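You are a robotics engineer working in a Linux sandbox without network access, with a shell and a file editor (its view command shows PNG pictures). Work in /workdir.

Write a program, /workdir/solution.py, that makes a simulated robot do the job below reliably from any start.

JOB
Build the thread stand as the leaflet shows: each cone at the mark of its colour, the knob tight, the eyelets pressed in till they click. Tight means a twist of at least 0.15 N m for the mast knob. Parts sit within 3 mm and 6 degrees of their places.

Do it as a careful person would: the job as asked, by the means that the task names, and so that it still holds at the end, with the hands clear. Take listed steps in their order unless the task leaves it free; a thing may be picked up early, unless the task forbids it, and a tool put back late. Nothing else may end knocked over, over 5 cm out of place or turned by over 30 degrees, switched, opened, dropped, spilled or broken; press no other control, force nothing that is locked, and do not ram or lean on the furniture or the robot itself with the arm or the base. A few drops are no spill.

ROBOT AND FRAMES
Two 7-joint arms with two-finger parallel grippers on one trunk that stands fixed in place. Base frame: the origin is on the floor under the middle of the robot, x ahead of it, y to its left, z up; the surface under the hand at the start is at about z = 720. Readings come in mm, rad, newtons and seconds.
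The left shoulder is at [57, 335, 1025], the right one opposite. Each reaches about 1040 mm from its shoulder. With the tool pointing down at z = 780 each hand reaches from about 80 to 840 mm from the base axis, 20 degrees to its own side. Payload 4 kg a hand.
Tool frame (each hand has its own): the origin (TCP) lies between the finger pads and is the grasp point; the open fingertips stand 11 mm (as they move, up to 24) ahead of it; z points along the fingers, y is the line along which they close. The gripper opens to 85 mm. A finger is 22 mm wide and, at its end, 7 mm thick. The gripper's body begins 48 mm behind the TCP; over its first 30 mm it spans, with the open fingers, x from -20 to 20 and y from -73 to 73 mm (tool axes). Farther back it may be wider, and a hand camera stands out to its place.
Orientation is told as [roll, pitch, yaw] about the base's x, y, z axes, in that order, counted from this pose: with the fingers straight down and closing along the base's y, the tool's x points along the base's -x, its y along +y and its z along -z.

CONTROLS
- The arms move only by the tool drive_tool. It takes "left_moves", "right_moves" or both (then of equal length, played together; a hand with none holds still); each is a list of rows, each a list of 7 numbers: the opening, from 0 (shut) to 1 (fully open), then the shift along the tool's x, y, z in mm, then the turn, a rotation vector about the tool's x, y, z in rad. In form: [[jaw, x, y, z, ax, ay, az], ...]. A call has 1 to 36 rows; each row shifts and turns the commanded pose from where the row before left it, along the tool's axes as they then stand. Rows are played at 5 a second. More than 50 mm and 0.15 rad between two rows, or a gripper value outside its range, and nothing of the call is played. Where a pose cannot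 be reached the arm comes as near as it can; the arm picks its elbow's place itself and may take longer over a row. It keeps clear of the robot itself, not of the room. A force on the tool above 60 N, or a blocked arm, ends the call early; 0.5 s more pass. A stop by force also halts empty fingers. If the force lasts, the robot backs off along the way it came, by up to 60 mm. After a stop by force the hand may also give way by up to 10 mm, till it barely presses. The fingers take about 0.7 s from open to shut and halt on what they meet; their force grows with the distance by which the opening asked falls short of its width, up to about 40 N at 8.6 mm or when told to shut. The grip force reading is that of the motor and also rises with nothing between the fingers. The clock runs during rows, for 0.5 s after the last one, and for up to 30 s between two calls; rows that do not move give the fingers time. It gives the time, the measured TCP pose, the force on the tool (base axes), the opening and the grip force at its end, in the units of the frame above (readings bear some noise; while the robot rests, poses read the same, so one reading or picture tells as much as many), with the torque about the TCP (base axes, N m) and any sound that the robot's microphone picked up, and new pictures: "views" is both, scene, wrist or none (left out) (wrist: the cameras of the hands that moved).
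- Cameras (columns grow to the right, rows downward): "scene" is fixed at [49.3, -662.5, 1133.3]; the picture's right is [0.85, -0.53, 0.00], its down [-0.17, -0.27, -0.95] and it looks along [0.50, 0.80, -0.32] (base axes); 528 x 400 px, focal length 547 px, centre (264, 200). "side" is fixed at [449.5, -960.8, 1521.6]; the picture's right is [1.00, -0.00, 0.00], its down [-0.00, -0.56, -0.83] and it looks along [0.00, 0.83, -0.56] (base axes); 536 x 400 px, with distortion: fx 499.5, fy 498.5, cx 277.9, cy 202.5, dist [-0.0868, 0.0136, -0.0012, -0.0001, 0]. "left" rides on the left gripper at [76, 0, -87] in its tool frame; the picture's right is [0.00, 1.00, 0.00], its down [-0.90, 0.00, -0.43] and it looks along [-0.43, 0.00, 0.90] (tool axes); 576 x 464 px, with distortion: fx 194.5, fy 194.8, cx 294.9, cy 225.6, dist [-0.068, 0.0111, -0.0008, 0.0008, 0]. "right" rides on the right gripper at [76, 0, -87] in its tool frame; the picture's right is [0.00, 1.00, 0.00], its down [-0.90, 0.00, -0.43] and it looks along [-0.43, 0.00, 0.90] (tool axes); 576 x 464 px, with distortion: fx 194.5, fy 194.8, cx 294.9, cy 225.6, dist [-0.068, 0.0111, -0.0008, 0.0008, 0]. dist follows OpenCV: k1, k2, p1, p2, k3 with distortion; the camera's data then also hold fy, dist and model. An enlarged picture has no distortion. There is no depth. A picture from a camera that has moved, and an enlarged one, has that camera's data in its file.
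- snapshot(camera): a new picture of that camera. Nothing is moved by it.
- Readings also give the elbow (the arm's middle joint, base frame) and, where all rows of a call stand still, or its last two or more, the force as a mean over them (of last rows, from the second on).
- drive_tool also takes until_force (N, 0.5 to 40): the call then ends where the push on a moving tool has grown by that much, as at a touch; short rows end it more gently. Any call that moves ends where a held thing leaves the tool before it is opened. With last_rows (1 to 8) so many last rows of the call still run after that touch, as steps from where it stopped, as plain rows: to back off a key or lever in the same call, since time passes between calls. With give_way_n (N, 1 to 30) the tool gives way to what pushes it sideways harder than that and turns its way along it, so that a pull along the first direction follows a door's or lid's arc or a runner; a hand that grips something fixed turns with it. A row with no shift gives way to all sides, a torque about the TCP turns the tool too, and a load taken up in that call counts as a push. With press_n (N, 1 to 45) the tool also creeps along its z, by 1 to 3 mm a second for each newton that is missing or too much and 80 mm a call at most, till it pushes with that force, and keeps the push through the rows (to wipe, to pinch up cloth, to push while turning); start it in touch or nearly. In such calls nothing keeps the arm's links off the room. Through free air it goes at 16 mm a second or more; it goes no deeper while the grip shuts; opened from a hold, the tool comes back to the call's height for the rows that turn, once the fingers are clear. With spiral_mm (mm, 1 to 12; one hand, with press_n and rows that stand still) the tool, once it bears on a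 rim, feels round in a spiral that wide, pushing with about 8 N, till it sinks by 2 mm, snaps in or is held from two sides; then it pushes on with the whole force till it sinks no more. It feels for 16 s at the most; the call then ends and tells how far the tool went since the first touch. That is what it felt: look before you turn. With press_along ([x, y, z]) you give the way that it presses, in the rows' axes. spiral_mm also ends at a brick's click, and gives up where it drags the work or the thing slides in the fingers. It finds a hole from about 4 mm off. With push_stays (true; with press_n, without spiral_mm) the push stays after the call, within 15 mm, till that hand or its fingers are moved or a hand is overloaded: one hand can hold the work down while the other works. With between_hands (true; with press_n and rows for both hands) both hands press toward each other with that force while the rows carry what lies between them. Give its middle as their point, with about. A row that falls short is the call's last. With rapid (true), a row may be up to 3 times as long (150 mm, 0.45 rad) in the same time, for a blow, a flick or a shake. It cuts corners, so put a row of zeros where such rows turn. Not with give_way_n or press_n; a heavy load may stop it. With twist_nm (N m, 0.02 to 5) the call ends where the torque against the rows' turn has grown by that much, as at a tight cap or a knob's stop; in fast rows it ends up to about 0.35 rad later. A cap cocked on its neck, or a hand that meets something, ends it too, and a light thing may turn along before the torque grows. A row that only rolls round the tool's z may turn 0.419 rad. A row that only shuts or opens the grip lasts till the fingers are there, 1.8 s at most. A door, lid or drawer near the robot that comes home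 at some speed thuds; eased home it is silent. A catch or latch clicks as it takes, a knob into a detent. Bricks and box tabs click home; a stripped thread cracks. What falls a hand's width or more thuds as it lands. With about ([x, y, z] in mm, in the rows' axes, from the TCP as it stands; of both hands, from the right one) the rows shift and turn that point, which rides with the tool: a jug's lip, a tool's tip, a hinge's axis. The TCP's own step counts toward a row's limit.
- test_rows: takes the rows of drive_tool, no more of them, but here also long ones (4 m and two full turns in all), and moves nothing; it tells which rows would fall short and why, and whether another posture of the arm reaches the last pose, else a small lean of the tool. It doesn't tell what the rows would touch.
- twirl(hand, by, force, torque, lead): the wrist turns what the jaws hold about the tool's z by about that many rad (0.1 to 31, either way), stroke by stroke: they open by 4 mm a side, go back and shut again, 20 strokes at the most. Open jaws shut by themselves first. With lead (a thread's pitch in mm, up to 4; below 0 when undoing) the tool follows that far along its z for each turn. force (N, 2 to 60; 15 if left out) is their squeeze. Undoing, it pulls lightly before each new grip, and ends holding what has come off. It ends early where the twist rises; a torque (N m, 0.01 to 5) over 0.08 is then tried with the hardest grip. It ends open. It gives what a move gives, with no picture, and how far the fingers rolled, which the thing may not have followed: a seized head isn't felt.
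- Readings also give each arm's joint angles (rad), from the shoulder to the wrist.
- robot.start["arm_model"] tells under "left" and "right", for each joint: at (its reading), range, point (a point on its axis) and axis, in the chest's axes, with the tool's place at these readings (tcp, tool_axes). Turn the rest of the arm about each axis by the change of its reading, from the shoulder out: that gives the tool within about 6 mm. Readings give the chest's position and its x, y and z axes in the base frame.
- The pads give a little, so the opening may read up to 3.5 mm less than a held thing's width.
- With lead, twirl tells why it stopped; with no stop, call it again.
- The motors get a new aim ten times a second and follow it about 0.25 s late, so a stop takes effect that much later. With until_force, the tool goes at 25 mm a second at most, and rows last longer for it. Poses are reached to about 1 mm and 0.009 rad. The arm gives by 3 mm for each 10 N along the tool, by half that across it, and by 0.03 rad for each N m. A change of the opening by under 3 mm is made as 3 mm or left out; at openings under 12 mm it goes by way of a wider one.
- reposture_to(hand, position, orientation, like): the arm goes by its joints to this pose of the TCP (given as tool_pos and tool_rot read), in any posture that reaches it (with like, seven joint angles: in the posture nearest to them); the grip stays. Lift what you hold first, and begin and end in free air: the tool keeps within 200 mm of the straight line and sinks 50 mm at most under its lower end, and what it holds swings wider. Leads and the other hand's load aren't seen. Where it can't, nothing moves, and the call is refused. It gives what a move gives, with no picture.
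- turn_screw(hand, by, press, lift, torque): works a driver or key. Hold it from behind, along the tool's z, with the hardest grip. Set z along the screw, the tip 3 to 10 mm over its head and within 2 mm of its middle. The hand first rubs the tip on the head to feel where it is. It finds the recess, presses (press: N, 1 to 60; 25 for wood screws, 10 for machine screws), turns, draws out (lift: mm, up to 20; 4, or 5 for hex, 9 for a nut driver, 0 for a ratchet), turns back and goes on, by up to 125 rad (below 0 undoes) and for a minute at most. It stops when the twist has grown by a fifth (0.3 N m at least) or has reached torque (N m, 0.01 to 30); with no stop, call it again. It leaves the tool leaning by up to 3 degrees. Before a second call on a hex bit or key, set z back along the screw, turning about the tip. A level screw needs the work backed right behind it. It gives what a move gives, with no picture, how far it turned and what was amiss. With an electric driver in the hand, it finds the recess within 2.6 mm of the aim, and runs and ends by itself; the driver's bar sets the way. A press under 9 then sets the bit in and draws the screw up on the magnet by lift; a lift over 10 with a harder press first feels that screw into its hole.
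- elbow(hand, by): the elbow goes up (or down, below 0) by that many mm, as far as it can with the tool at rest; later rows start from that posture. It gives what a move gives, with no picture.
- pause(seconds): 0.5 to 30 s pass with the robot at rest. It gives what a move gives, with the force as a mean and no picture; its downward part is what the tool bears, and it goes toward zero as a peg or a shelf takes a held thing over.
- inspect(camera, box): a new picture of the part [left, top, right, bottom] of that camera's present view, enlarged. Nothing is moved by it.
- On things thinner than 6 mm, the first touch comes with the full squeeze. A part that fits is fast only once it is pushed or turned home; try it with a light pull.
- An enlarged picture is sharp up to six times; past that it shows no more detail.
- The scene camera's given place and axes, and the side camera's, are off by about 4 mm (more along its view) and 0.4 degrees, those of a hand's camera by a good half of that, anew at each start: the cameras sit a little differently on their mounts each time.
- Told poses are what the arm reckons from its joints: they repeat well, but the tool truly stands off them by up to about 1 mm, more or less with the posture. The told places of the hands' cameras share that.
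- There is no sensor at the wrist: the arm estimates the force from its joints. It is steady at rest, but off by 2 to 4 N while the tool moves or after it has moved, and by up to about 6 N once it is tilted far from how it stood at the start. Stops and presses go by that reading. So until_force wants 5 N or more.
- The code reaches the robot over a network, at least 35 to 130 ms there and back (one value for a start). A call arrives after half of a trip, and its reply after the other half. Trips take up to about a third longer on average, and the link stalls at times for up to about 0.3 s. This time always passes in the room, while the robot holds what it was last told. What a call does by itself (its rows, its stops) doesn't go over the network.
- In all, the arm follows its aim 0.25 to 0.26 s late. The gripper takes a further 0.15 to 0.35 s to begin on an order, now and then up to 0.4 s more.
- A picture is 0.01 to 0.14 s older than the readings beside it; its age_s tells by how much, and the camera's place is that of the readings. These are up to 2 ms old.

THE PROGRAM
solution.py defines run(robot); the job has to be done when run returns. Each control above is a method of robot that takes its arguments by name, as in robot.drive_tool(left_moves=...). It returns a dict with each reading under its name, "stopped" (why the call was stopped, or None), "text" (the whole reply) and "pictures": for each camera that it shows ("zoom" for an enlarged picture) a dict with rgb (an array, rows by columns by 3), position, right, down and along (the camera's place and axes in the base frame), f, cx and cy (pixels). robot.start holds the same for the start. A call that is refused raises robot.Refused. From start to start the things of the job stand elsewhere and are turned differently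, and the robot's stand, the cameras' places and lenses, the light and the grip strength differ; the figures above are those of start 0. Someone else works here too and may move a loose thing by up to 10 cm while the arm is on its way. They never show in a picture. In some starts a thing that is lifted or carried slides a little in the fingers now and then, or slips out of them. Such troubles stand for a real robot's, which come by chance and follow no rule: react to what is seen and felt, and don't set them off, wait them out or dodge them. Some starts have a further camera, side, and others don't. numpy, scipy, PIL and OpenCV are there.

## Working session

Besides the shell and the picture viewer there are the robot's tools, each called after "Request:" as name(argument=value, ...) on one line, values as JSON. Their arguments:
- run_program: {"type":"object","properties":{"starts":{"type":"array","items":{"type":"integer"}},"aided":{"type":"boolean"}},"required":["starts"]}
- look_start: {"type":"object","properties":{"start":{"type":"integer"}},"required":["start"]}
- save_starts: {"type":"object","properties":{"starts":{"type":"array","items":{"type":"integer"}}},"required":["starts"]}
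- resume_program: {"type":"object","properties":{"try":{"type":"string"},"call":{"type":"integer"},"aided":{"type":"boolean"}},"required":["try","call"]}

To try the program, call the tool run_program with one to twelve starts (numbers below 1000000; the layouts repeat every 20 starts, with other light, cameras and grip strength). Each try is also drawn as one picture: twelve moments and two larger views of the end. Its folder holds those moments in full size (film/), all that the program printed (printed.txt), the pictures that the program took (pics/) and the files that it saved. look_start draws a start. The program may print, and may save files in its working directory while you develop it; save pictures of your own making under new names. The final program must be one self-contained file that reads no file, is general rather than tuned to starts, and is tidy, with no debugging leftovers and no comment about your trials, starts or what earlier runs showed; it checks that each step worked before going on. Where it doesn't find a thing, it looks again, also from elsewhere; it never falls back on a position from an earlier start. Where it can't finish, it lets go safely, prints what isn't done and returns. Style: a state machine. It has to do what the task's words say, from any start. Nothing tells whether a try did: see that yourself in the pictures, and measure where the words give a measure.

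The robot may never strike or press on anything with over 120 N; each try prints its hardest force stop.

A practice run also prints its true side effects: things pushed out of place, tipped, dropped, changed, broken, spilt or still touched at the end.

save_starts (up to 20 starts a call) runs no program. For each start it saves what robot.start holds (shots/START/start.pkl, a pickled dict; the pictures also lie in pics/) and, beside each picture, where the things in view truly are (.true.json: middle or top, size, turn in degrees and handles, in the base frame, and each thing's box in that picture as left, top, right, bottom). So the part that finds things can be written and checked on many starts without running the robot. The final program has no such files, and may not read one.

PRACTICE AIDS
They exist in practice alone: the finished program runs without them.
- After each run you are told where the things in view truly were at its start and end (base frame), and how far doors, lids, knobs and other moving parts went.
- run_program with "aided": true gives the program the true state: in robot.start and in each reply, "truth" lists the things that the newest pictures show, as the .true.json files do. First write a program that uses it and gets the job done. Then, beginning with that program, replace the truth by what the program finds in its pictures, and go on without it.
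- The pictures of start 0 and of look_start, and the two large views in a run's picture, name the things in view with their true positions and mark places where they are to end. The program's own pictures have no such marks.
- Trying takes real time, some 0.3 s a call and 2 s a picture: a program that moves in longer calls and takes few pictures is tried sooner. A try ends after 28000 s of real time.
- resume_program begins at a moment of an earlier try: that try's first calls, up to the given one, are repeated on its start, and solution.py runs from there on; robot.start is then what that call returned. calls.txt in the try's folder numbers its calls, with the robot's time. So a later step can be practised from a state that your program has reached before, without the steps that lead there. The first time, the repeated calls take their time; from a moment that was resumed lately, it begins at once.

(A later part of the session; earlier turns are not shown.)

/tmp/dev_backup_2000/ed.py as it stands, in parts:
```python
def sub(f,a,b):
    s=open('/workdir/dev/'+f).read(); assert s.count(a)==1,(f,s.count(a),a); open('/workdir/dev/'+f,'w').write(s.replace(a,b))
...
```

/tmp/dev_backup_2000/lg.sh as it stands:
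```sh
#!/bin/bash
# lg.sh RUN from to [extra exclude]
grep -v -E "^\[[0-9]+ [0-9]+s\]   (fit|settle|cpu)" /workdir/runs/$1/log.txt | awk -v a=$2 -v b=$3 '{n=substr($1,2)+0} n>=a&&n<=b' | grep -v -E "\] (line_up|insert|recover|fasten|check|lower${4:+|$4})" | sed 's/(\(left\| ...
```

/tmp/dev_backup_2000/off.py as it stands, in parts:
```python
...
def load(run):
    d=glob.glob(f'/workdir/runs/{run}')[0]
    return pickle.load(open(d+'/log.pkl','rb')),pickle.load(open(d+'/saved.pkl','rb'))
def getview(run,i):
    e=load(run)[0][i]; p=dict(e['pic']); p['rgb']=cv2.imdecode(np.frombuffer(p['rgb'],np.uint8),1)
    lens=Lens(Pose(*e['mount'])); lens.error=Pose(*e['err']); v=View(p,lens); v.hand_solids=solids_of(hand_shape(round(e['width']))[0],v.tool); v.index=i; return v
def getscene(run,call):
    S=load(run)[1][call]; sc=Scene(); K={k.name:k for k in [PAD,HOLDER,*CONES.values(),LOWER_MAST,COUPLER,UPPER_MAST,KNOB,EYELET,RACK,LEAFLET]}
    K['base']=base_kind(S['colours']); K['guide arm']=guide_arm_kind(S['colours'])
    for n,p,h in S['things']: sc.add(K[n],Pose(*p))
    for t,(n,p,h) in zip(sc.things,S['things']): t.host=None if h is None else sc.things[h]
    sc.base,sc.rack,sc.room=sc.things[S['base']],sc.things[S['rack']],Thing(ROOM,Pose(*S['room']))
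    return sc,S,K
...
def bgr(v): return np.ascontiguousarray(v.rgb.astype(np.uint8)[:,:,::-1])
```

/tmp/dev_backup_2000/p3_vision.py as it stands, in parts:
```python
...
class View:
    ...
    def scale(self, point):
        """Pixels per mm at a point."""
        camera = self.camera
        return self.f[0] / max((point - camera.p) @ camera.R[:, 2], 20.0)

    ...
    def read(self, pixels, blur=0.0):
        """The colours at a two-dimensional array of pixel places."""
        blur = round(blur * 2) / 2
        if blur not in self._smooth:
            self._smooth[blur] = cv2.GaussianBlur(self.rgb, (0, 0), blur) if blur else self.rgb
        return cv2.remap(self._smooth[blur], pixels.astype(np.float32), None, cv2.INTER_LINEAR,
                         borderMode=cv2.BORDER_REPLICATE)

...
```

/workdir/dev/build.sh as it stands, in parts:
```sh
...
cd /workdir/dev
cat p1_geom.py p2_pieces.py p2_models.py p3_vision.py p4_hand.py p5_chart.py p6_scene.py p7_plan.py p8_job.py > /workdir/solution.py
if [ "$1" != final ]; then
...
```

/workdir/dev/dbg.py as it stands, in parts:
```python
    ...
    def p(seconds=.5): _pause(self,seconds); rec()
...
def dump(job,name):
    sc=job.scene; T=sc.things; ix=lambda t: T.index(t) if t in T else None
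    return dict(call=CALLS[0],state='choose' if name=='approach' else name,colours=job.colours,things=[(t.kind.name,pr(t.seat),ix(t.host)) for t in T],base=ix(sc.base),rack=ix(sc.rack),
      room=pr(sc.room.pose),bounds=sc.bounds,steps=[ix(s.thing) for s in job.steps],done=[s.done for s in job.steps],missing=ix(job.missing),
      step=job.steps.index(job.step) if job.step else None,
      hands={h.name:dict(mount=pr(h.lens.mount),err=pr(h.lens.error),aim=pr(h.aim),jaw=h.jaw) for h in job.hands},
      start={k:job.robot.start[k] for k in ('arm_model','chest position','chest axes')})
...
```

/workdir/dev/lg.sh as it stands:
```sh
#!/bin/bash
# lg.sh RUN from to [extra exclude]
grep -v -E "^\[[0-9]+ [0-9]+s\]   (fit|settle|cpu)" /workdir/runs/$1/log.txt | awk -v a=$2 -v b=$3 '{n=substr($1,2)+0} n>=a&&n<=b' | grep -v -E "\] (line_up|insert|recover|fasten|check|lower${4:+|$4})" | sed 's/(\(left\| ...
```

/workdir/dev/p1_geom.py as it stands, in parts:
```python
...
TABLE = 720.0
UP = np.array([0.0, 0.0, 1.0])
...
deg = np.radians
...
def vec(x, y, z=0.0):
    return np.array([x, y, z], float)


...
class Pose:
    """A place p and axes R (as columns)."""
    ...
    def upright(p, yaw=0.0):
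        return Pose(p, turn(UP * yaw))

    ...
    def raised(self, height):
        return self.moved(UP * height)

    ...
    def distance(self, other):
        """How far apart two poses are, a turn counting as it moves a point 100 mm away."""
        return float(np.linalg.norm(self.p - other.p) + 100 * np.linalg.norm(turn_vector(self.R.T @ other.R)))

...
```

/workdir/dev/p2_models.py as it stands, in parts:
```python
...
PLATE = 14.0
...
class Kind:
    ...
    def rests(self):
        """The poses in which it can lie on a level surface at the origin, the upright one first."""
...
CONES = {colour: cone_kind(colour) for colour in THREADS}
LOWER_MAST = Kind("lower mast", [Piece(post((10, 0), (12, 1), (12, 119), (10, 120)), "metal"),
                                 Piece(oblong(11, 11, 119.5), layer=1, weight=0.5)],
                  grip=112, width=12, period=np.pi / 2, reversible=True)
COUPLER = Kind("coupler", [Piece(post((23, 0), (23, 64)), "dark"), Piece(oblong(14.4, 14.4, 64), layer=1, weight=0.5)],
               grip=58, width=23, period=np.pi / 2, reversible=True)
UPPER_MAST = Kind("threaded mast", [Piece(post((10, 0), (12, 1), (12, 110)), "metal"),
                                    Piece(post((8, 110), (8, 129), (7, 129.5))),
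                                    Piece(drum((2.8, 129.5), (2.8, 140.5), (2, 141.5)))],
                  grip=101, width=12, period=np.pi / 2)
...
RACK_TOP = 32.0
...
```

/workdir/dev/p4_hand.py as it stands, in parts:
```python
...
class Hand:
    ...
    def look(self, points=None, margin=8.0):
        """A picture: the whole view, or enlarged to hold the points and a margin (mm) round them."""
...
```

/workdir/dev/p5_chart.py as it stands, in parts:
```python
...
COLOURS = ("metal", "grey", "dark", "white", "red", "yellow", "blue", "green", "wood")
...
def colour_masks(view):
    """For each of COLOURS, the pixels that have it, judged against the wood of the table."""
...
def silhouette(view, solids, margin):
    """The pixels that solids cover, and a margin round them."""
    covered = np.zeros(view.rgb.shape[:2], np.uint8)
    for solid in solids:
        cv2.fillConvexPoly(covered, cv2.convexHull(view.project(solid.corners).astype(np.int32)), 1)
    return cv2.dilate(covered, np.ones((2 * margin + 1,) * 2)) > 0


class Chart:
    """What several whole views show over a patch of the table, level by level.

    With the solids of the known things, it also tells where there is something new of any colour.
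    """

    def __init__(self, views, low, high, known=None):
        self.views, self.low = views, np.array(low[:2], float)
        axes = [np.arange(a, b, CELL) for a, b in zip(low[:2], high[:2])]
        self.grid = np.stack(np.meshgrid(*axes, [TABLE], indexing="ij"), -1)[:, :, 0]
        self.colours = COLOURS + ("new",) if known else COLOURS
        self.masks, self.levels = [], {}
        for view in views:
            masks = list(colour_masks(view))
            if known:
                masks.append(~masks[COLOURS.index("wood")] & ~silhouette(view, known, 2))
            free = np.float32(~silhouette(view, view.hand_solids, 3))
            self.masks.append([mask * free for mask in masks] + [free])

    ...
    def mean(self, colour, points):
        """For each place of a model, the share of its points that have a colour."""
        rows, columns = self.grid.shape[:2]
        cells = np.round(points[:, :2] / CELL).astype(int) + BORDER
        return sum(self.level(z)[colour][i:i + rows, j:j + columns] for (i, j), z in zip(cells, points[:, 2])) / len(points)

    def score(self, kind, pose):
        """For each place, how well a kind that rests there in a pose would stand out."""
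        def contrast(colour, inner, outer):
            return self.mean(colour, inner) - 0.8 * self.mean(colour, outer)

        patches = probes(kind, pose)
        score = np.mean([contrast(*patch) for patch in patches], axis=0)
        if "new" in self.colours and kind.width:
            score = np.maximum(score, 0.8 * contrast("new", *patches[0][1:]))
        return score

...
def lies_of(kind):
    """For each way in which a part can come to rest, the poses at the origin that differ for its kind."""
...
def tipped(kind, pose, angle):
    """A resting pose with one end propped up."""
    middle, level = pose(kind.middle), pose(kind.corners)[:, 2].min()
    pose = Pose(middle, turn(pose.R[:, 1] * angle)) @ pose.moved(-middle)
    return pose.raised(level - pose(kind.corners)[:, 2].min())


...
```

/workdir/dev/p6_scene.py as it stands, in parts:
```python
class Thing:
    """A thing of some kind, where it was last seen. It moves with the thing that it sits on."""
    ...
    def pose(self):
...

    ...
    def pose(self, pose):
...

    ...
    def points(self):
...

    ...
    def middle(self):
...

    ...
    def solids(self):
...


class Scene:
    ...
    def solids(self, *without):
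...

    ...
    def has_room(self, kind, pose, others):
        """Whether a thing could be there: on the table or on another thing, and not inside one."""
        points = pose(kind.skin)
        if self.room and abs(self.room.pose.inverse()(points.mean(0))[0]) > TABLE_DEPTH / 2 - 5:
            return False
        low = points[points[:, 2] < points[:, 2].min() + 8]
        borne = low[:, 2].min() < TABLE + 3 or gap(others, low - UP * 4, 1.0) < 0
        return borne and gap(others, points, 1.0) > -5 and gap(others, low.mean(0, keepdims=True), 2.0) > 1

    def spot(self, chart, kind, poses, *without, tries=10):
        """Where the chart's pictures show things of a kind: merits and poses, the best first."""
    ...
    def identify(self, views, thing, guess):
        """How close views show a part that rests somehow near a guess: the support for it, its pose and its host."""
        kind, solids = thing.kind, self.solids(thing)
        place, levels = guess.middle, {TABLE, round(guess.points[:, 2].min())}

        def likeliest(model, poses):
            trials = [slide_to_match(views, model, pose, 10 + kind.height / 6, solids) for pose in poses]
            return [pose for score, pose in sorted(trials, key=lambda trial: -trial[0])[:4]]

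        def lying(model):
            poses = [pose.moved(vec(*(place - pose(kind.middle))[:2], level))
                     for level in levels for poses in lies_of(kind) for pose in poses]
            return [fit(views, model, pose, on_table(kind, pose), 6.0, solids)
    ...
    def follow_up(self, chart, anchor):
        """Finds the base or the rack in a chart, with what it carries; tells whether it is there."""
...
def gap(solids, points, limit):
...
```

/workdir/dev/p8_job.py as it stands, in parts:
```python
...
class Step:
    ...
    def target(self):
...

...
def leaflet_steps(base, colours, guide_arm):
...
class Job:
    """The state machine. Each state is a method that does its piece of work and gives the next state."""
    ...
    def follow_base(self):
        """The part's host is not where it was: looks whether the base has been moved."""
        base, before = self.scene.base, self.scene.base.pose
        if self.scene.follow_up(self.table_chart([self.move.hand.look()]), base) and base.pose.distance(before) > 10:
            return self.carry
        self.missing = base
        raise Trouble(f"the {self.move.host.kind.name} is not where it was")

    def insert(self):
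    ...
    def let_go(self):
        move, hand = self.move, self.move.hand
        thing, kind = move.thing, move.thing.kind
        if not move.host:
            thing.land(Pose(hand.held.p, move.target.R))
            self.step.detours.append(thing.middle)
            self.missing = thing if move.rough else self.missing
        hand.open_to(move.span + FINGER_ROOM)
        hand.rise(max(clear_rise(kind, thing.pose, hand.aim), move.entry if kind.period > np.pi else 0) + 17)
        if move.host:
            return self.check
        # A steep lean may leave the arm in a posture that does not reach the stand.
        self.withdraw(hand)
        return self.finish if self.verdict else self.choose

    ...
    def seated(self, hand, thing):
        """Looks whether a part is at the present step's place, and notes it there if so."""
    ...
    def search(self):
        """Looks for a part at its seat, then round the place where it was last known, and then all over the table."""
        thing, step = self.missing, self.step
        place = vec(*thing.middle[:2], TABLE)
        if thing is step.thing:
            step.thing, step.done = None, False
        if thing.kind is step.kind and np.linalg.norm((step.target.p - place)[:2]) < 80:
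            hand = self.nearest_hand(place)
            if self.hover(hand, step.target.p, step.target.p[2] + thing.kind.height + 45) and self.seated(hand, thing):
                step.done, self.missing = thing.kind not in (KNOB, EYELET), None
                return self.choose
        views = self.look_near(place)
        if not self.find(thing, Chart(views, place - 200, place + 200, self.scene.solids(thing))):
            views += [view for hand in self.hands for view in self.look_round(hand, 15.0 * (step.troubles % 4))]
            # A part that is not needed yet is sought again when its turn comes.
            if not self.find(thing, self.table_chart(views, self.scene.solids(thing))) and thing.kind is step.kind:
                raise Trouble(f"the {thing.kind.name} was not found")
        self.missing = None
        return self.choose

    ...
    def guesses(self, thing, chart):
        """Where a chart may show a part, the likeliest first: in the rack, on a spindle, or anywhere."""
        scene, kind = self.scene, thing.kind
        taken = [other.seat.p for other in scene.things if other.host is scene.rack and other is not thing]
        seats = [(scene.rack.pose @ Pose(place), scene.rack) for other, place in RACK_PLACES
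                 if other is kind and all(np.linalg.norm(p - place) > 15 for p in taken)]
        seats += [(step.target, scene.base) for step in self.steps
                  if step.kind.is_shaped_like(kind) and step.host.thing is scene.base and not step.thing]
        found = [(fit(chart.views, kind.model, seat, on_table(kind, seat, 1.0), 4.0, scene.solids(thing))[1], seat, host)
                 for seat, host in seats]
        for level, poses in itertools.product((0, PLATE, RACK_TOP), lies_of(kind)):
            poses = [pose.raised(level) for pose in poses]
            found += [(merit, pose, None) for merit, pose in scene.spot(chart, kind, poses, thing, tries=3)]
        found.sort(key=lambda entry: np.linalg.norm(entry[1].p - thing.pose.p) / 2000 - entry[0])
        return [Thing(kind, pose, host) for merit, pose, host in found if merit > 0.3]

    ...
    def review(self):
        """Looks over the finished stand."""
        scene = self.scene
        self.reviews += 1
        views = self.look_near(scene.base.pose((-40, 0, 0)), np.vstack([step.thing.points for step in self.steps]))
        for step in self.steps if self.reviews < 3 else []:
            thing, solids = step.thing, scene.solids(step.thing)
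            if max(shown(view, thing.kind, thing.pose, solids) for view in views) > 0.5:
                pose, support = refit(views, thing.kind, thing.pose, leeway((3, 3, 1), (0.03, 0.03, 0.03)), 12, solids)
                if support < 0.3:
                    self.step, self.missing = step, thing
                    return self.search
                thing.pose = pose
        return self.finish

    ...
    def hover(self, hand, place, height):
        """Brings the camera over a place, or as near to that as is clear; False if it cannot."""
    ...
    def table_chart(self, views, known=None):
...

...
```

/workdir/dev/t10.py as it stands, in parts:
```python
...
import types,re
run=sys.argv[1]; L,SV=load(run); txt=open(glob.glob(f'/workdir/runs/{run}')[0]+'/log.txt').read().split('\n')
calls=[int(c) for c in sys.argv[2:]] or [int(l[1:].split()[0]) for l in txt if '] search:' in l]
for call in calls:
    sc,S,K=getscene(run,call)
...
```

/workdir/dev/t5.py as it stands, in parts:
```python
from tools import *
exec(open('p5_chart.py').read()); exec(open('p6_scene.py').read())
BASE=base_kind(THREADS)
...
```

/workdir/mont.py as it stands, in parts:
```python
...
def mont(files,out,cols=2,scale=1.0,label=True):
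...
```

```bash
cd /workdir/dev; cat > /tmp/n1.py <<'E'
exec(open('/workdir/dev/off.py').read())
out=[]
for run,call,idx in (('023_start535',514,[99,100,101]),('023_start513',128,[28,29,30])):
    sc,S,K=getscene(run,call); th=sc.things[S['missing']]; known=sc.solids(th)
    for i in idx:
        view=getview(run,i); masks=colour_masks(view)
        plate=[s for s in known if abs(s.high[2]-TABLE-PLATE)<.1]; rest=[s for s in known if s not in plate]
        bare=(silhouette(view,plate,0)&~silhouette(view,rest,2)&masks[0]).astype(np.float32)+1e-4
        level=np.log(cv2.GaussianBlur(view.rgb,(0,0),0.7)+8)
        s=25*view.scale(sc.base.pose.p)
        d=level-cv2.GaussianBlur(level*bare[...,None],(0,0),s)/cv2.GaussianBlur(bare,(0,0),s)[...,None]
        light=d.mean(-1); hue=d[...,0]-d[...,2]
        im=np.dstack([128+400*light,128+400*light,128+400*light]).clip(0,255).astype(np.uint8); im[bare<.5]=(60,0,0)
        im2=np.dstack([128+800*hue]*3).clip(0,255).astype(np.uint8); im2[bare<.5]=(60,0,0)
        out+=[bgr(view),im,im2]
mont(out,'/tmp/m.png',6,.5)
E
python3 /tmp/n1.py
```

```text
(no output)
```

View /tmp/m.png

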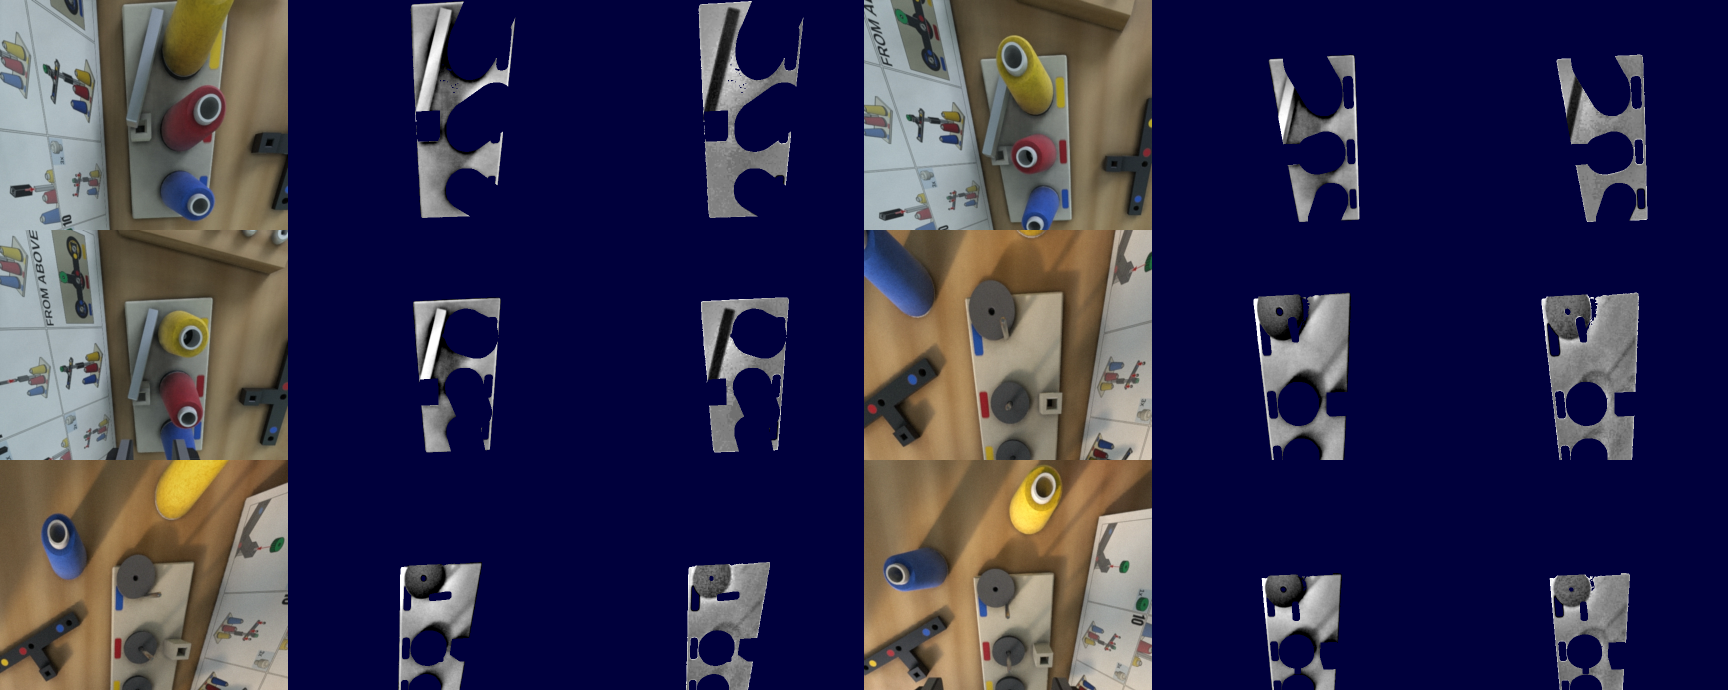

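```bash
cd /workdir/dev; rm -rf /tmp/dev_backup_2100; cp -r /workdir/dev /tmp/dev_backup_2100; cat ed.py; python3 - <<'E'
from ed import *
sub('p5_chart.py','''class Chart:
''','''def novelties(view, wood, known):
    """The pixels that show something unknown: all but wood on the table, and bluish things on the base plate."""
    plate = [solid for solid in known if abs(solid.high[2] - TABLE - PLATE) < 0.1]
    on_plate, hidden = silhouette(view, plate, 2), silhouette(view, [s for s in known if s not in plate], 2)
    level = np.log(cv2.GaussianBlur(view.rgb, (0, 0), 0.7) + 8)
    warmth, bare = level[..., 0] - level[..., 2], on_plate & ~hidden
    bluish = warmth < (np.median(warmth[bare]) if bare.any() else 0) - 0.07
    return np.where(on_plate, bluish, ~wood) & ~hidden


class Chart:
''')
sub('p5_chart.py','''masks.append(~masks[COLOURS.index("wood")] & ~silhouette(view, known, 2))''','''masks.append(novelties(view, masks[COLOURS.index("wood")], known))''')
sub('p6_scene.py','gap(others, low.mean(0, keepdims=True), 2.0) > 1','gap(others, low.mean(0, keepdims=True) + UP * 3, 2.0) > 1')
sub('p6_scene.py','''        place, levels = guess.middle, {TABLE, round(guess.points[:, 2].min())}
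''','''        place = guess.middle
        levels = {TABLE, round(guess.points[:, 2].min())}
        levels |= {round(s.high[2]) for s in solids if s.high[2] < TABLE + 35 and s.gap(vec(*place[:2], s.low[2])[None], 9) < 9}
''')
E
for a in "023_start535 317 514" "023_start513 128" "022_start404 192"; do python3 t10.py $a; done; cat /tmp/a4.py
```

```text
def sub(f,a,b):
    s=open('/workdir/dev/'+f).read(); assert s.count(a)==1,(f,s.count(a),a); open('/workdir/dev/'+f,'w').write(s.replace(a,b))
def between(f,a,b,new):
    s=open('/workdir/dev/'+f).read(); assert s.count(a)==1,(f,s.count(a),a); i=s.index(a); j=s.index(b,i); open('/workdir/dev/'+f,'w').write(s[:i]+new+s[j:])
317 yellow cone [63, 64, 65] yellow thread cone [683.0, 39.0, 760.0] tilt 100 yaw
    ['[683  40 756]t95', '[669  59 788]t180', '[703   6 756]t95'] 2s
    ['[683  40 756]t95', '[669  59 788]t180', '[703   6 756]t95'] 1s
514 lower mast [98, 99, 100] lower mast [692.0, 53.0, 763.0] tilt 68 yaw -88.0 [7
    ['[657  46 740]t90', '[603  55 758]t90', '[645 166 740]t90', '[651 128 740]t90'] 3s
    ['[657  46 740]t90', '[603  55 758]t90', '[645 166 740]t90', '[651 128 740]t90'] 2s
128 pad [27, 28, 29] rubber pad [566.0, 11.0, 738.0] tilt 0 yaw -71.0 [73
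    ['[565  12 738]t0', '[568   9 756]t0', '[587 -87 756]t0', '[ 571 -155  761]t90'] 1s
    ['[565  12 738]t0', '[568   9 756]t0', '[587 -87 756]t0', '[ 571 -155  761]t90'] 1s
192 pad [42, 43, 44] rubber pad [473.0, 79.0, 737.0] tilt 152 yaw -163.0 
    ['[473  79 738]t0', '[466  99 747]t90'] 1s
    ['[473  79 738]t0', '[466  99 747]t90'] 1s
exec(open('/workdir/dev/off.py').read())
run='022_start449'; sc,S,K=getscene(run,598); V=[getview(run,i) for i in (120,121,122)]
th=[t for t in sc.things if t.kind is COUPLER][0]; place=vec(*th.middle[:2],720)
job=Job.__new__(Job); job.scene=sc; job.steps=[]
G=job.guesses(th,Chart(V,place-200,place+200,sc.solids(th)))
for g in G[:3]:
    s,p,h=sc.identify(V,th,g); print(g.middle,round(s,2),p(COUPLER.middle),np.degrees(p.tilt),p.R[:,2],gap(sc.solids(th),p(COUPLER.skin),20))
    if g is G[0]: pickle.dump((p.p,p.R),open('/tmp/pose.pkl','wb'))
```

```bash
cd /workdir/dev; cat > t12.py <<'E'
# guesses and identify of logged searches: t12.py run call...
exec(open('/workdir/dev/off.py').read())
import re
run=sys.argv[1]; L,SV=load(run); txt=open(glob.glob(f'/workdir/runs/{run}')[0]+'/log.txt').read().split('\n')
calls=[int(c) for c in sys.argv[2:]] or [int(l[1:].split()[0]) for l in txt if '] search:' in l]
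for call in calls:
    sc,S,K=getscene(run,call)
    if S['missing'] is None: continue
    th=sc.things[S['missing']]; idx=[i for i,e in enumerate(L) if e['call']>call and e['tag'].startswith('search')]
    idx=[i for i in idx if L[i]['pic']['f']<480][:3]; V=[getview(run,i) for i in idx]
    job=Job.__new__(Job); job.scene=sc; job.steps=leaflet_steps(sc.base,S['colours'],K['guide arm'])
    for s,i in zip(job.steps,S['steps']): s.thing=None if i is None else sc.things[i]
    place=vec(*th.middle[:2],720); true=[l for l in txt if 'TRUE' in l and int(l[1:].split()[0])<=call+3][-1]
    print(call,th.kind.name,idx,re.sub(r'.*TRUE ','',true)[:60])
    G=job.guesses(th,Chart(V,place-200,place+200,sc.solids(th)))
    for g in G[:4]:
        t0=time.time(); s,p,h=sc.identify(V,th,g)
        print(f"    {g.middle.round()}t{np.degrees(g.pose.tilt):.0f} -> {s:.2f} {p(th.kind.middle).round()} t{np.degrees(p.tilt):.0f} {time.time()-t0:.0f}s")
        if s>.72: pickle.dump((p.p,p.R),open('/tmp/pose.pkl','wb')); break
E
for a in "023_start535 514" "023_start513 128" "022_start404 192"; do python3 t12.py $a; done
```

```text
514 lower mast [99, 100, 101] lower mast [692.0, 53.0, 763.0] tilt 68 yaw -88.0 [734.0, 79
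    [657.  45. 740.]t90 -> 0.00 [657.  45. 740.] t90 5s
    [651. 128. 740.]t90 -> 0.00 [651. 128. 740.] t90 3s
    [655.  19. 758.]t90 -> 0.00 [655.  19. 758.] t90 5s
    [750. 164. 794.]t0 -> 0.35 [742. 160. 780.] t0 3s
128 pad [28, 29, 30] rubber pad [566.0, 11.0, 738.0] tilt 0 yaw -71.0 [734.0, 743
    [566.  12. 738.]t0 -> 0.77 [566.  12. 738.] t0 2s
192 pad [43, 44, 45] rubber pad [473.0, 79.0, 737.0] tilt 152 yaw -163.0 [716.0, 
    [473.  79. 738.]t0 -> 0.76 [474.  79. 737.] t27 2s
```

```bash
cd /workdir/dev; cat > /tmp/n2.py <<'E'
exec(open('/workdir/dev/off.py').read())
run='023_start535'; sc,S,K=getscene(run,514); th=sc.things[S['missing']]; V=[getview(run,i) for i in (99,100,101)]
place=vec(*th.middle[:2],720); ch=Chart(V,place-200,place+200,sc.solids(th)); kind=th.kind
for level in (0,14,32):
    for poses in lies_of(kind)[1:]:
        G=ch.guesses(kind,[p.raised(level) for p in poses],200)
        print(level,[(round(s,2),p(kind.middle).round().tolist(),sc.has_room(kind,p,sc.solids(th))) for s,p in G if np.linalg.norm(p(kind.middle)[:2]-(692,53))<25], [round(s,2) for s,p in G[:6]])
g=Thing(kind,Pose.upright((692,53,734),deg(90))@kind.rests[1])
s,p,h=sc.identify(V,th,g); print(s,p(kind.middle),np.degrees(p.tilt))
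out=[np.dstack([m[-2]*255]*3).astype(np.uint8) for m in ch.masks]; mont(out,'/tmp/m.png',3,.6)
E
python3 /tmp/n2.py
```

```text
0 [(0.92, [682.0, 37.0, 726.0], np.False_)] [0.92, 0.87, 0.86, 0.83, 0.82, 0.8]
14 [(0.95, [679.0, 37.0, 740.0], True)] [0.95, 0.92, 0.9, 0.88, 0.84, 0.83]
32 [(0.89, [676.0, 37.0, 758.0], np.False_)] [0.93, 0.92, 0.92, 0.9, 0.89, 0.81]
0.8585111148708509 [691.9   53.37 761.87] 112.23524700613147
```

```bash
cd /workdir/dev; cat >> /tmp/n2.py <<'E'
for level in (0,14,32):
    poses=[p.raised(level) for p in lies_of(kind)[1]]
    print(level,[(round(s,2),p(kind.middle).round().tolist()) for s,p in ch.guesses(kind,poses,8)])
    print('   ',[(round(m,2),p(kind.middle).round().tolist()) for m,p in sc.spot(ch,kind,poses,th,tries=3)])
    for s,p in ch.guesses(kind,poses,200):
        if np.linalg.norm(p(kind.middle)[:2]-(692,53))<25:
            s,p,h=sc.identify(V,th,Thing(kind,p)); print('   id',s,p(kind.middle),np.degrees(p.tilt))
E
python3 /tmp/n2.py
```

```text
0 [(0.92, [682.0, 37.0, 726.0], np.False_)] [0.92, 0.87, 0.86, 0.83, 0.82, 0.8]
14 [(0.95, [679.0, 37.0, 740.0], True)] [0.95, 0.92, 0.9, 0.88, 0.84, 0.83]
32 [(0.89, [676.0, 37.0, 758.0], np.False_)] [0.93, 0.92, 0.92, 0.9, 0.89, 0.81]
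0.8585111148708509 [691.9   53.37 761.87] 112.23524700613147
0 [(0.92, [682.0, 37.0, 726.0]), (0.87, [793.0, -59.0, 726.0]), (0.86, [802.0, -77.0, 726.0]), (0.83, [787.0, 220.0, 726.0]), (0.82, [676.0, 184.0, 726.0]), (0.8, [793.0, -35.0, 726.0]), (0.8, [649.0, 160.0, 726.0]), (0.79, [688.0, 88.0, 726.0])]
    [(0.32, [479.0, 101.0, 726.0]), (0.31, [474.0, 170.0, 726.0])]
   id 0.29467705901022023 [686.4   38.69 759.23] 64.56390229947309
14 [(0.95, [679.0, 37.0, 740.0]), (0.92, [652.0, 154.0, 740.0]), (0.9, [799.0, -74.0, 740.0]), (0.88, [790.0, -56.0, 740.0]), (0.84, [790.0, -29.0, 740.0]), (0.83, [679.0, 178.0, 740.0]), (0.82, [655.0, 58.0, 740.0]), (0.81, [685.0, 127.0, 740.0])]
    [(0.46, [657.0, 45.0, 740.0]), (0.45, [651.0, 128.0, 740.0]), (0.36, [662.0, 191.0, 740.0])]
   id 0.26768317400486397 [688.79  42.64 757.55] 68.77986716197569
32 [(0.93, [655.0, 61.0, 758.0]), (0.92, [652.0, 151.0, 758.0]), (0.92, [784.0, -53.0, 758.0]), (0.9, [796.0, -71.0, 758.0]), (0.89, [676.0, 37.0, 758.0]), (0.81, [820.0, -41.0, 758.0]), (0.8, [778.0, 208.0, 758.0]), (0.79, [682.0, 127.0, 758.0])]
    [(0.43, [510.0, -104.0, 758.0]), (0.4, [655.0, 19.0, 758.0]), (0.22, [597.0, -20.0, 758.0])]
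   id 0.0 [675.98  36.64 758.  ] 90.0
```

View /tmp/m.png

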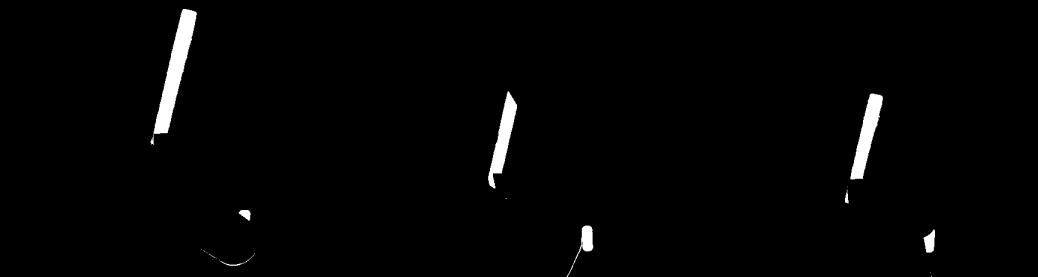

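```bash
cd /workdir/dev; cat > /tmp/reg.sh <<'E'
#!/bin/bash
# regression over logged searches
cd /workdir/dev
grep -E "^.. 0(17|19|20|22|23)" /tmp/searches.txt | cut -c4- | awk '{print $1,$2}' | awk -v k=$1 'NR%2==k' | while read r c; do echo -n "$r "; python3 t12.py $r $c 2>&1 | tail -5; done
E
chmod +x /tmp/reg.sh; grep -cE "^.. 0(17|19|20|22|23)" /tmp/searches.txt; (/tmp/reg.sh 0 > /tmp/reg0a.txt & /tmp/reg.sh 1 > /tmp/reg1a.txt; wait); cat /tmp/reg0a.txt /tmp/reg1a.txt | wc -l
```

```text
131
307
```

```bash
cd /workdir/dev; cat > /tmp/regsum.py <<'E'
import re,sys,numpy as np
def parse(t):
    out={}; cur=None
    for l in open(f'/tmp/reg0{t}.txt').read().split('\n')+open(f'/tmp/reg1{t}.txt').read().split('\n'):
        m=re.search(r'(0\d\d_start\d+) (\d+) ([a-z ]+) \[.*?\] (.*?) \[([-\d., ]+)\]',l)
        if m: cur=out.setdefault((m[1],int(m[2]),m[3]),dict(true=m[4],c=np.array(eval(m[5])),g=[])); continue
        m=re.search(r'-> ([-\d.]+) \[(.*?)\] t(\d+)',l)
        if m and cur is not None: cur['g'].append((float(m[1]),np.array([float(x) for x in m[2].split()])))
    return out
def res(e):
    if not e['g']: return 'none'
    k=int(np.argmax([g[0] for g in e['g']])); s,p=e['g'][k]
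    return f"{'OK ' if np.linalg.norm(p-e['c'])<15 and s>=.55 else 'bad' if s>=.55 else 'low'} #{k} {s:.2f}"
A=[parse(t) for t in sys.argv[1:]]
import collections
for a in A: print(collections.Counter(res(e)[:6] for e in a.values()))
for k in sorted(A[0]):
    r=[res(a[k]) if k in a else '-' for a in A]
    if k[2].split()[-1] in A[0][k]['true'] and (len(set(x[:6] for x in r))>1 or len(A)==1 and not r[0].startswith('OK  #0')): print(k,A[0][k]['c'],r)
E
python3 /tmp/regsum.py a
```

```text
Counter({'OK  #0': 79, 'bad #0': 34, 'none': 6, 'low #0': 4, 'low #3': 3, 'OK  #1': 2, 'OK  #2': 1, 'bad #3': 1, 'low #2': 1})
('017_start114', 226, 'cone holder') [304. -57. 735.] ['none']
('017_start114', 247, 'lower mast') [ 526. -375.  728.] ['bad #0 0.68']
('017_start21', 335, 'knob') [ 759. -254.  727.] ['low #0 0.27']
('017_start21', 577, 'threaded mast') [ 604. -305.  746.] ['OK  #1 0.80']
('017_start68', 241, 'yellow cone') [537. 185. 750.] ['none']
('017_start68', 362, 'cone holder') [269. -51. 735.] ['bad #0 0.75']
('017_start68', 383, 'lower mast') [ 353. -326.  731.] ['bad #0 0.80']
('020_start114', 256, 'coupler') [ 423. -321.  856.] ['bad #0 0.85']
('020_start114', 729, 'blue cone') [511. 294. 742.] ['bad #0 0.98']
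('020_start21', 315, 'knob') [ 348. -383.  733.] ['none']
('020_start21', 495, 'threaded mast') [ 626. -243.  902.] ['bad #0 0.86']
('020_start21', 1153, 'eyelet') [408.  81. 745.] ['bad #0 0.97']
('020_start45', 73, 'yellow cone') [526. 274. 878.] ['bad #0 0.87']
('020_start45', 186, 'lower mast') [ 486. -108.  890.] ['bad #0 0.91']
('020_start45', 532, 'coupler') [338. -28. 856.] ['bad #0 0.73']
('020_start45', 619, 'eyelet') [ 374. -114.  856.] ['bad #0 1.08']
('020_start45', 964, 'threaded mast') [ 532. -106.  902.] ['bad #0 0.94']
('020_start68', 849, 'red cone') [537. 273. 878.] ['bad #0 0.93']
('020_start68', 937, 'eyelet') [ 304. -173.  856.] ['bad #0 1.03']
('022_start404', 103, 'pad') [ 532. -115.  738.] ['bad #0 0.79']
('022_start404', 559, 'blue cone') [501. 215. 858.] ['bad #0 0.99']
('022_start427', 100, 'pad') [402. 101. 737.] ['low #3 0.49']
('022_start427', 506, 'cone holder') [264. -83. 750.] ['bad #0 1.00']
('022_start449', 72, 'pad') [407. 285. 808.] ['bad #0 0.93']
('022_start449', 136, 'pad') [540. -17. 738.] ['bad #0 0.87']
('022_start449', 203, 'pad') [357.  90. 731.] ['low #0 0.54']
('023_start535', 80, 'pad') [645.  27. 738.] ['none']
('023_start535', 514, 'lower mast') [692.  53. 763.] ['low #3 0.35']
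('023_start556', 439, 'threaded mast') [504.  59. 856.] ['bad #0 0.96']
('023_start556', 574, 'knob') [609. -53. 734.] ['none']
('023_start578', 597, 'coupler') [426. -20. 752.] ['OK  #1 0.72']
```

```bash
cd /workdir/dev; python3 - <<'E'
from ed import *
sub('p5_chart.py','''            score = np.maximum(score, 0.8 * contrast("new", *patches[0][1:]))
''','''            inner, outer = patches[0][1:]
            score = np.maximum(score * (0.6 + 0.4 * self.mean("new", inner)), 0.8 * contrast("new", inner, outer))
''')
sub('p8_job.py','''        for level, poses in itertools.product((0, PLATE, RACK_TOP), lies_of(kind)):
''','''        lies = lies_of(kind)
        if kind.height > 60:
            lies.append([tipped(kind, pose, deg(angle)) for pose in lies[1] for angle in (-20, 20)])
        for level, poses in itertools.product((0, PLATE, RACK_TOP), lies):
''')
E
python3 - <<'E'
exec(open('/workdir/dev/off.py').read())
for k in (LOWER_MAST,UPPER_MAST,COUPLER,CONES['red']): print(k.name,[(len(l),round(np.degrees(l[0].tilt))) for l in lies_of(k)])
E
python3 t12.py 023_start535 514;  (/tmp/reg.sh 0 > /tmp/reg0b.txt & /tmp/reg.sh 1 > /tmp/reg1b.txt; wait); python3 /tmp/regsum.py a b
```

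```text
lower mast [(6, 0), (18, 90)]
threaded mast [(6, 0), (36, 90)]
coupler [(6, 0), (18, 90)]
red cone [(1, 0), (36, 95), (1, 180)]
514 lower mast [99, 100, 101] lower mast [692.0, 53.0, 763.0] tilt 68 yaw -88.0 [734.0, 79
    [695.  64. 778.]t70 -> 0.00 [695.  64. 778.] t70 6s
    [662. 113. 760.]t70 -> 0.00 [662. 113. 760.] t70 5s
    [655.  51. 760.]t70 -> 0.82 [692.  53. 762.] t113 3s
Still running in the background as job /tmp/bash_jobs.1000/e814b7d75368 (pid 9791).
```

```bash
cat /tmp/bash_jobs.1000/e814b7d75368/stdout | tail -20
```

```text
lower mast [(6, 0), (18, 90)]
threaded mast [(6, 0), (36, 90)]
coupler [(6, 0), (18, 90)]
red cone [(1, 0), (36, 95), (1, 180)]
514 lower mast [99, 100, 101] lower mast [692.0, 53.0, 763.0] tilt 68 yaw -88.0 [734.0, 79
    [695.  64. 778.]t70 -> 0.00 [695.  64. 778.] t70 6s
    [662. 113. 760.]t70 -> 0.00 [662. 113. 760.] t70 5s
    [655.  51. 760.]t70 -> 0.82 [692.  53. 762.] t113 3s
Counter({'OK  #0': 79, 'bad #0': 34, 'none': 6, 'low #0': 4, 'low #3': 3, 'OK  #1': 2, 'OK  #2': 1, 'bad #3': 1, 'low #2': 1})
Counter({'OK  #0': 78, 'bad #0': 34, 'none': 6, 'low #0': 5, 'OK  #2': 3, 'low #2': 2, 'bad #3': 1, 'OK  #1': 1, 'bad #2': 1})
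('017_start21', 152, 'lower mast') [ 481. -358.  726.] ['OK  #0 0.70', 'bad #3 0.71']
('017_start21', 577, 'threaded mast') [ 604. -305.  746.] ['OK  #1 0.80', 'OK  #0 0.80']
('020_start68', 224, 'lower mast') [ 643. -286.  726.] ['OK  #0 0.68', 'OK  #1 0.69']
('022_start427', 100, 'pad') [402. 101. 737.] ['low #3 0.49', 'low #0 0.48']
('023_start535', 514, 'lower mast') [692.  53. 763.] ['low #3 0.35', 'OK  #2 0.82']
('023_start578', 597, 'coupler') [426. -20. 752.] ['OK  #1 0.72', 'OK  #2 0.72']
```

```bash
cd /workdir/dev; python3 - <<'E'
from ed import *
sub('p8_job.py','''        lies = lies_of(kind)
        if kind.height > 60:
            lies.append([tipped(kind, pose, deg(angle)) for pose in lies[1] for angle in (-20, 20)])
        for level, poses in itertools.product((0, PLATE, RACK_TOP), lies):
''','''        lies = list(itertools.product((0, PLATE, RACK_TOP), lies_of(kind)))
        if kind.height > 60:
            lies.append((PLATE, [tipped(kind, pose, deg(angle)) for pose in lies_of(kind)[1] for angle in (-20, 20)]))
        for level, poses in lies:
''')
sub('p8_job.py','''            if self.hover(hand, step.target.p, step.target.p[2] + thing.kind.height + 45) and self.seated(hand, thing):
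''','''            aside = step.target.p + vec(0, 50 * hand.side)
            if self.hover(hand, aside, aside[2] + thing.kind.height + 45) and self.seated(hand, thing):
''')
sub('p8_job.py','''        thing, step = self.missing, self.step
        place = vec(*thing.middle[:2], TABLE)
''','''        thing, place = self.missing, vec(*self.missing.middle[:2], TABLE)
        step = self.step = next((step for step in self.steps if step.thing is thing), self.step)
''')
sub('p8_job.py','''                    self.step, self.missing = step, thing
                    return self.search''','''                    self.missing = thing
                    return self.search''')
sub('p8_job.py','''        base, before = self.scene.base, self.scene.base.pose
        if self.scene.follow_up(self.table_chart([self.move.hand.look()]), base) and base.pose.distance(before) > 10:
            return self.carry
        self.missing = base
''','''        base, before = self.scene.base, self.scene.base.pose
        found = self.scene.follow_up(self.table_chart([self.move.hand.look()]), base)
        if base.pose.distance(before) > 10:
            return self.carry
        self.missing = self.move.host if found else base
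''')
E
python3 t12.py 023_start535 514; python3 t12.py 017_start21 152 577; grep -n "enough" p8_job.py
```

```text
514 lower mast [99, 100, 101] lower mast [692.0, 53.0, 763.0] tilt 68 yaw -88.0 [734.0, 79
    [662. 113. 760.]t70 -> 0.00 [662. 113. 760.] t70 5s
    [655.  51. 760.]t70 -> 0.82 [692.  53. 762.] t113 3s
152 lower mast [33, 34, 35] lower mast [481.0, -358.0, 726.0] tilt 90 yaw 118.0 [720.0, 
    [ 481. -359.  726.]t90 -> 0.70 [ 481. -359.  726.] t90 3s
    [ 485. -358.  740.]t90 -> 0.69 [ 481. -359.  726.] t90 6s
    [ 586. -211.  760.]t110 -> 0.71 [ 589. -211.  740.] t90 2s
    [ 483. -356.  760.]t70 -> 0.69 [ 481. -359.  726.] t90 6s
577 threaded mast [133, 134, 135] threaded mast [604.0, -305.0, 746.0] tilt 73 yaw 154.0 [720.
    [ 403. -485.  791.]t0 -> 0.57 [ 402. -487.  791.] t0 3s
    [ 552. -337.  740.]t90 -> 0.80 [ 603. -305.  746.] t73 6s
123:    def enough(self):
343:        if support < self.enough:
345:        if support < self.enough:
482:        """Turns the knob on in small steps till the twist on the resting hand is enough."""
575:            if support >= self.enough and abs(high - height) <= PLACE_TOLERANCE:
770:        if support >= self.enough:
772:        return support >= self.enough
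```

```bash
cd /workdir; grep -E "FORCED|TROUBLE|DROP|drag" runs/023_start578/log.txt | cut -c1-130; grep -E "FORCED|drag" runs/023_start5{13,35,56}/log.txt | cut -c1-130
```

```text
[66 132s]   DROP pad row 1 [394.87 259.13 875.41] yaw 28.4 tilt 0.3 None
[68 135s] TROUBLE Dropped the part left the fingers
[194 318s]   DROP cone holder row 7 [ 590.01 -184.36  846.51] yaw -15.9 tilt 0.4 None
[196 321s] TROUBLE Dropped the part left the fingers
[252 401s] TROUBLE Trouble the cone holder is not where it was
[340 534s]   DROP yellow cone row 5 [568.28 102.28 844.4 ] yaw 18.4 tilt 0.0 None
[342 537s] TROUBLE Dropped the part left the fingers
[403 625s]   DROP blue cone row 4 [495.5  124.08 844.8 ] yaw -0.4 tilt 0.4 None
[405 628s] TROUBLE Dropped the part left the fingers
[443 678s] TROUBLE Dropped the part left the fingers
[493 746s]   FORCED no
[591 900s]   DROP coupler row 11 [478.15  -5.2  887.3 ] yaw -16.1 tilt 0.2 None
[593 903s] TROUBLE Dropped the part left the fingers
[654 989s]   DROP threaded mast row 1 [ 552.83 -218.78  904.7 ] yaw -109.8 tilt 0.1 None
[656 992s] TROUBLE Dropped the part left the fingers
[778 1141s]   DROP guide arm row 6 [437.38  23.77 803.61] yaw -6.0 tilt 0.6 None
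[780 1143s] TROUBLE Dropped the part left the fingers
[870 1344s]   DROP knob row 10 [ 529.96 -285.41 1040.9 ] yaw -30.1 tilt 0.3 None
[872 1347s] TROUBLE Dropped the part left the fingers
[1028 1615s]   DROP eyelet row 6 [ 437.38 -178.12  826.6 ] yaw -19.2 tilt 0.0 None
[1030 1618s] TROUBLE Dropped the part left the fingers
runs/023_start535/log.txt:[413 693s]   FORCED pinch
runs/023_start535/log.txt:[1271 2064s]   FORCED pinch
```

```bash
cd /workdir; dev/lg.sh 023_start578 196 290 | cut -c1-140; echo; dev/lg.sh 023_start578 420 500 | cut -c1-140; grep -E "^\[25[0-2] " runs/023_start578/log.txt | cut -c1-140
```

```text
196 SHORT at [ 591.9 -185.8 885.5] yaw -30.8 tilt 179.6 for [534.26 -57.48 857.48] yaw -15.6 tilt 180.0 d 170.0 J [-0.094, 0.817, -0.684, 1.
196 TROUBLE Dropped the part left the fingers
200 choose:cone holder local [ 590.51 -185.06 720.12] yaw -15.9 tilt 0.4
200 search:cone holder 
209 spot cone holder ['0.88@[ 618. -227. 720.]t0']
209 spot cone holder ['0.57@[ 615. -225. 760.]t180']
209 spot cone holder ['0.41@[ 613. -253. 737.]t96', '0.22@[ 781. -225. 737.]t96']
209 spot cone holder ['0.33@[501. -86. 734.]t0', '0.29@[511. -32. 734.]t0', '0.26@[586. -48. 734.]t0']
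209 spot cone holder ['0.47@[515. -33. 774.]t180', '0.33@[503. -86. 774.]t180', '0.30@[572. -87. 774.]t180']
209 spot cone holder ['0.49@[560. -35. 751.]t96', '0.45@[552. -89. 751.]t96', '0.41@[486. -88. 751.]t96']
218 choose:cone holder local [ 617.67 -227.05 720. ] yaw -0.0 tilt 0.0
218 approach:cone holder right [ 327.15 -133.11 758. ] yaw -15.0 tilt 180.0 -> [533.91 -57.39 780.6 ] yaw -15.6 tilt 180.0
223 grip:cone holder 
230 TRUE cone holder [328, -134, 824] tilt 0 yaw -160.0 [804, 844]
230 carry:cone holder w 30.8 F [ 0.2 0.3 -0.2] hold [-0.29 0. 38.18]
231 TRUE cone holder [533, -58, 838] tilt 0 yaw -159.0 [818, 858]
235 TRUE cone holder [532, -58, 827] tilt 0 yaw -159.0 [806, 847]
243 TRUE cone holder [533, -57, 763] tilt 0 yaw -159.0 [743, 783]
243 STOP stopped in row 32 (right hand): the force on the tool changed by as much as was asked; the commanded pose now F [0, 1.8, 1.3] at [5
244 let_go:cone holder w 30.4 F [-0.3 1.6 1.4] hold [-0.29 -0.08 38.83] inseat [ 0.06 0.15 -0.01] yaw -0.0 tilt 0.2
248 choose:cone holder local [ -0.59 -77.58 22.6 ] yaw 0.0 tilt 0.0
248 approach:cone holder right [ 390.2 -289.79 758. ] yaw -45.0 tilt 180.0 -> [533.51 20.74 780.6 ] yaw -15.9 tilt 180.0
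250 TRUE cone holder [412, -304, 740] tilt 0 yaw -77.0 [720, 760]
251 TRUE cone holder [456, -334, 740] tilt 0 yaw -77.0 [720, 760]
252 TROUBLE Trouble the cone holder is not where it was
256 choose:cone holder local [ 390.2 -289.79 720. ] yaw -30.0 tilt 0.0
256 search:cone holder 
265 spot cone holder ['0.89@[ 456. -333. 720.]t0', '0.28@[ 327. -383. 720.]t0', '0.24@[ 313. -391. 720.]t0']
265 spot cone holder ['0.63@[ 452. -332. 760.]t180', '0.29@[ 320. -384. 760.]t180']
265 spot cone holder ['0.43@[ 462. -349. 737.]t96', '0.30@[ 346. -410. 737.]t96']
265 spot cone holder ['0.30@[ 480. -187. 769.]t96', '0.27@[ 395. -175. 769.]t96', '0.27@[ 543. -196. 769.]t96']
274 choose:cone holder local [ 455.68 -333.17 720. ] yaw -0.0 tilt 0.0
274 approach:cone holder right [ 455.68 -333.17 758. ] yaw -60.0 tilt 180.0 -> [533.51 20.74 780.6 ] yaw -15.9 tilt 180.0
279 grip:cone holder 
286 TRUE cone holder [456, -334, 824] tilt 0 yaw -76.0 [804, 844]
286 carry:cone holder w 30.0 F [-0.4 0.2 0.3] hold [-0.04 0. 37.82]
287 TRUE cone holder [534, 21, 838] tilt 0 yaw -32.0 [818, 858]

421 spot blue cone ['0.74@[447. 157. 720.]t0']
421 spot blue cone ['0.33@[446. 146. 828.]t180']
430 choose:blue cone local [447.4 156.68 720. ] yaw -0.0 tilt 0.0
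430 approach:blue cone left [447.4 156.68 795. ] yaw 45.0 tilt 180.0 -> [535.45 98.31 817.6 ] yaw 44.3 tilt 180.0
435 grip:blue cone 
442 TRUE blue thread cone [447, 156, 857] tilt 0 yaw -177.0 [803, 911]
442 carry:blue cone w 43.1 F [-1.6 0.8 -0.6] hold [ 0.32 0. 75.23]
443 TRUE blue thread cone [443, 164, 774] tilt 0 yaw 178.0 [720, 828]
443 STOP stopped in row 5 (left hand): the held thing left the tool; the commanded pose is now the measured one F [-1.5, 0.8, 1] at [465.5, 
443 HEARD heard: thud
443 SHORT at [465.5 144. 924.2] yaw 44.7 tilt 179.9 for [535.62 98.48 894.23] yaw 44.3 tilt 179.9 d 89.5 J [-0.051, 0.559, -0.73, 1.679, 0.4
443 TROUBLE Dropped the part left the fingers
447 choose:blue cone local [465.12 144.55 720.02] yaw -0.3 tilt 0.1
447 search:blue cone 
456 spot blue cone ['0.75@[443. 164. 720.]t0', '0.13@[280. 247. 720.]t0', '0.11@[280. 196. 720.]t0']
456 spot blue cone ['0.36@[433. 162. 828.]t180', '0.25@[244. 241. 828.]t180', '0.22@[244. 229. 828.]t180']
465 choose:blue cone local [443.17 163.8 720. ] yaw -0.0 tilt 0.0
465 approach:blue cone left [443.17 163.8 795. ] yaw 45.0 tilt 180.0 -> [535.45 98.31 817.6 ] yaw 44.3 tilt 180.0
470 grip:blue cone 
477 TRUE blue thread cone [443, 164, 858] tilt 0 yaw 179.0 [804, 912]
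477 carry:blue cone w 42.8 F [-1.4 0. -1.7] hold [-0.62 0. 74.8 ]
478 TRUE blue thread cone [536, 98, 872] tilt 0 yaw 178.0 [818, 927]
482 TRUE blue thread cone [536, 98, 861] tilt 0 yaw 177.0 [807, 915]
488 TRUE blue thread cone [535, 98, 797] tilt 0 yaw 178.0 [743, 851]
488 STOP stopped in row 32 F [-0.3, 0.5, 1.6] at [535, 97.5, 817.8]
489 let_go:blue cone w 42.8 F [-0.1 0.8 1.5] hold [-0.62 -0.12 74.8 ] inseat [-0.84 0.34 0.23] yaw -0.1 tilt 0.1
493 choose:blue cone local [-0.28 78.12 22.6 ] yaw 0.0 tilt 0.2
493 FORCED no
493 approach:yellow cone left [583.83 255.1 748.79] yaw 89.5 tilt 144.7 -> [430.34 251.44 789. ] yaw 60.0 tilt 120.0
498 grip:yellow cone 
[250 396s]   TRUE cone holder [412.0, -304.0, 740.0] tilt 0 yaw -77.0 [720.0, 760.0]
[251 400s]   TRUE cone holder [456.0, -334.0, 740.0] tilt 0 yaw -77.0 [720.0, 760.0]
[252 401s]   fit v[51] sup 0.01 n 178 moved [0.15 0.34 0.  ] [0. 0. 0.]
[252 401s]   fit v[51] sup 0.02 n 168 moved [-0.72  0.14  0.  ] [0. 0. 0.]
[252 401s]   fit v[51] sup 0.05 n 178 moved [ 0.11 -0.13  0.  ] [0. 0. 0.]
[252 401s] TROUBLE Trouble the cone holder is not where it was
[252 401s] recover:cone holder 
```

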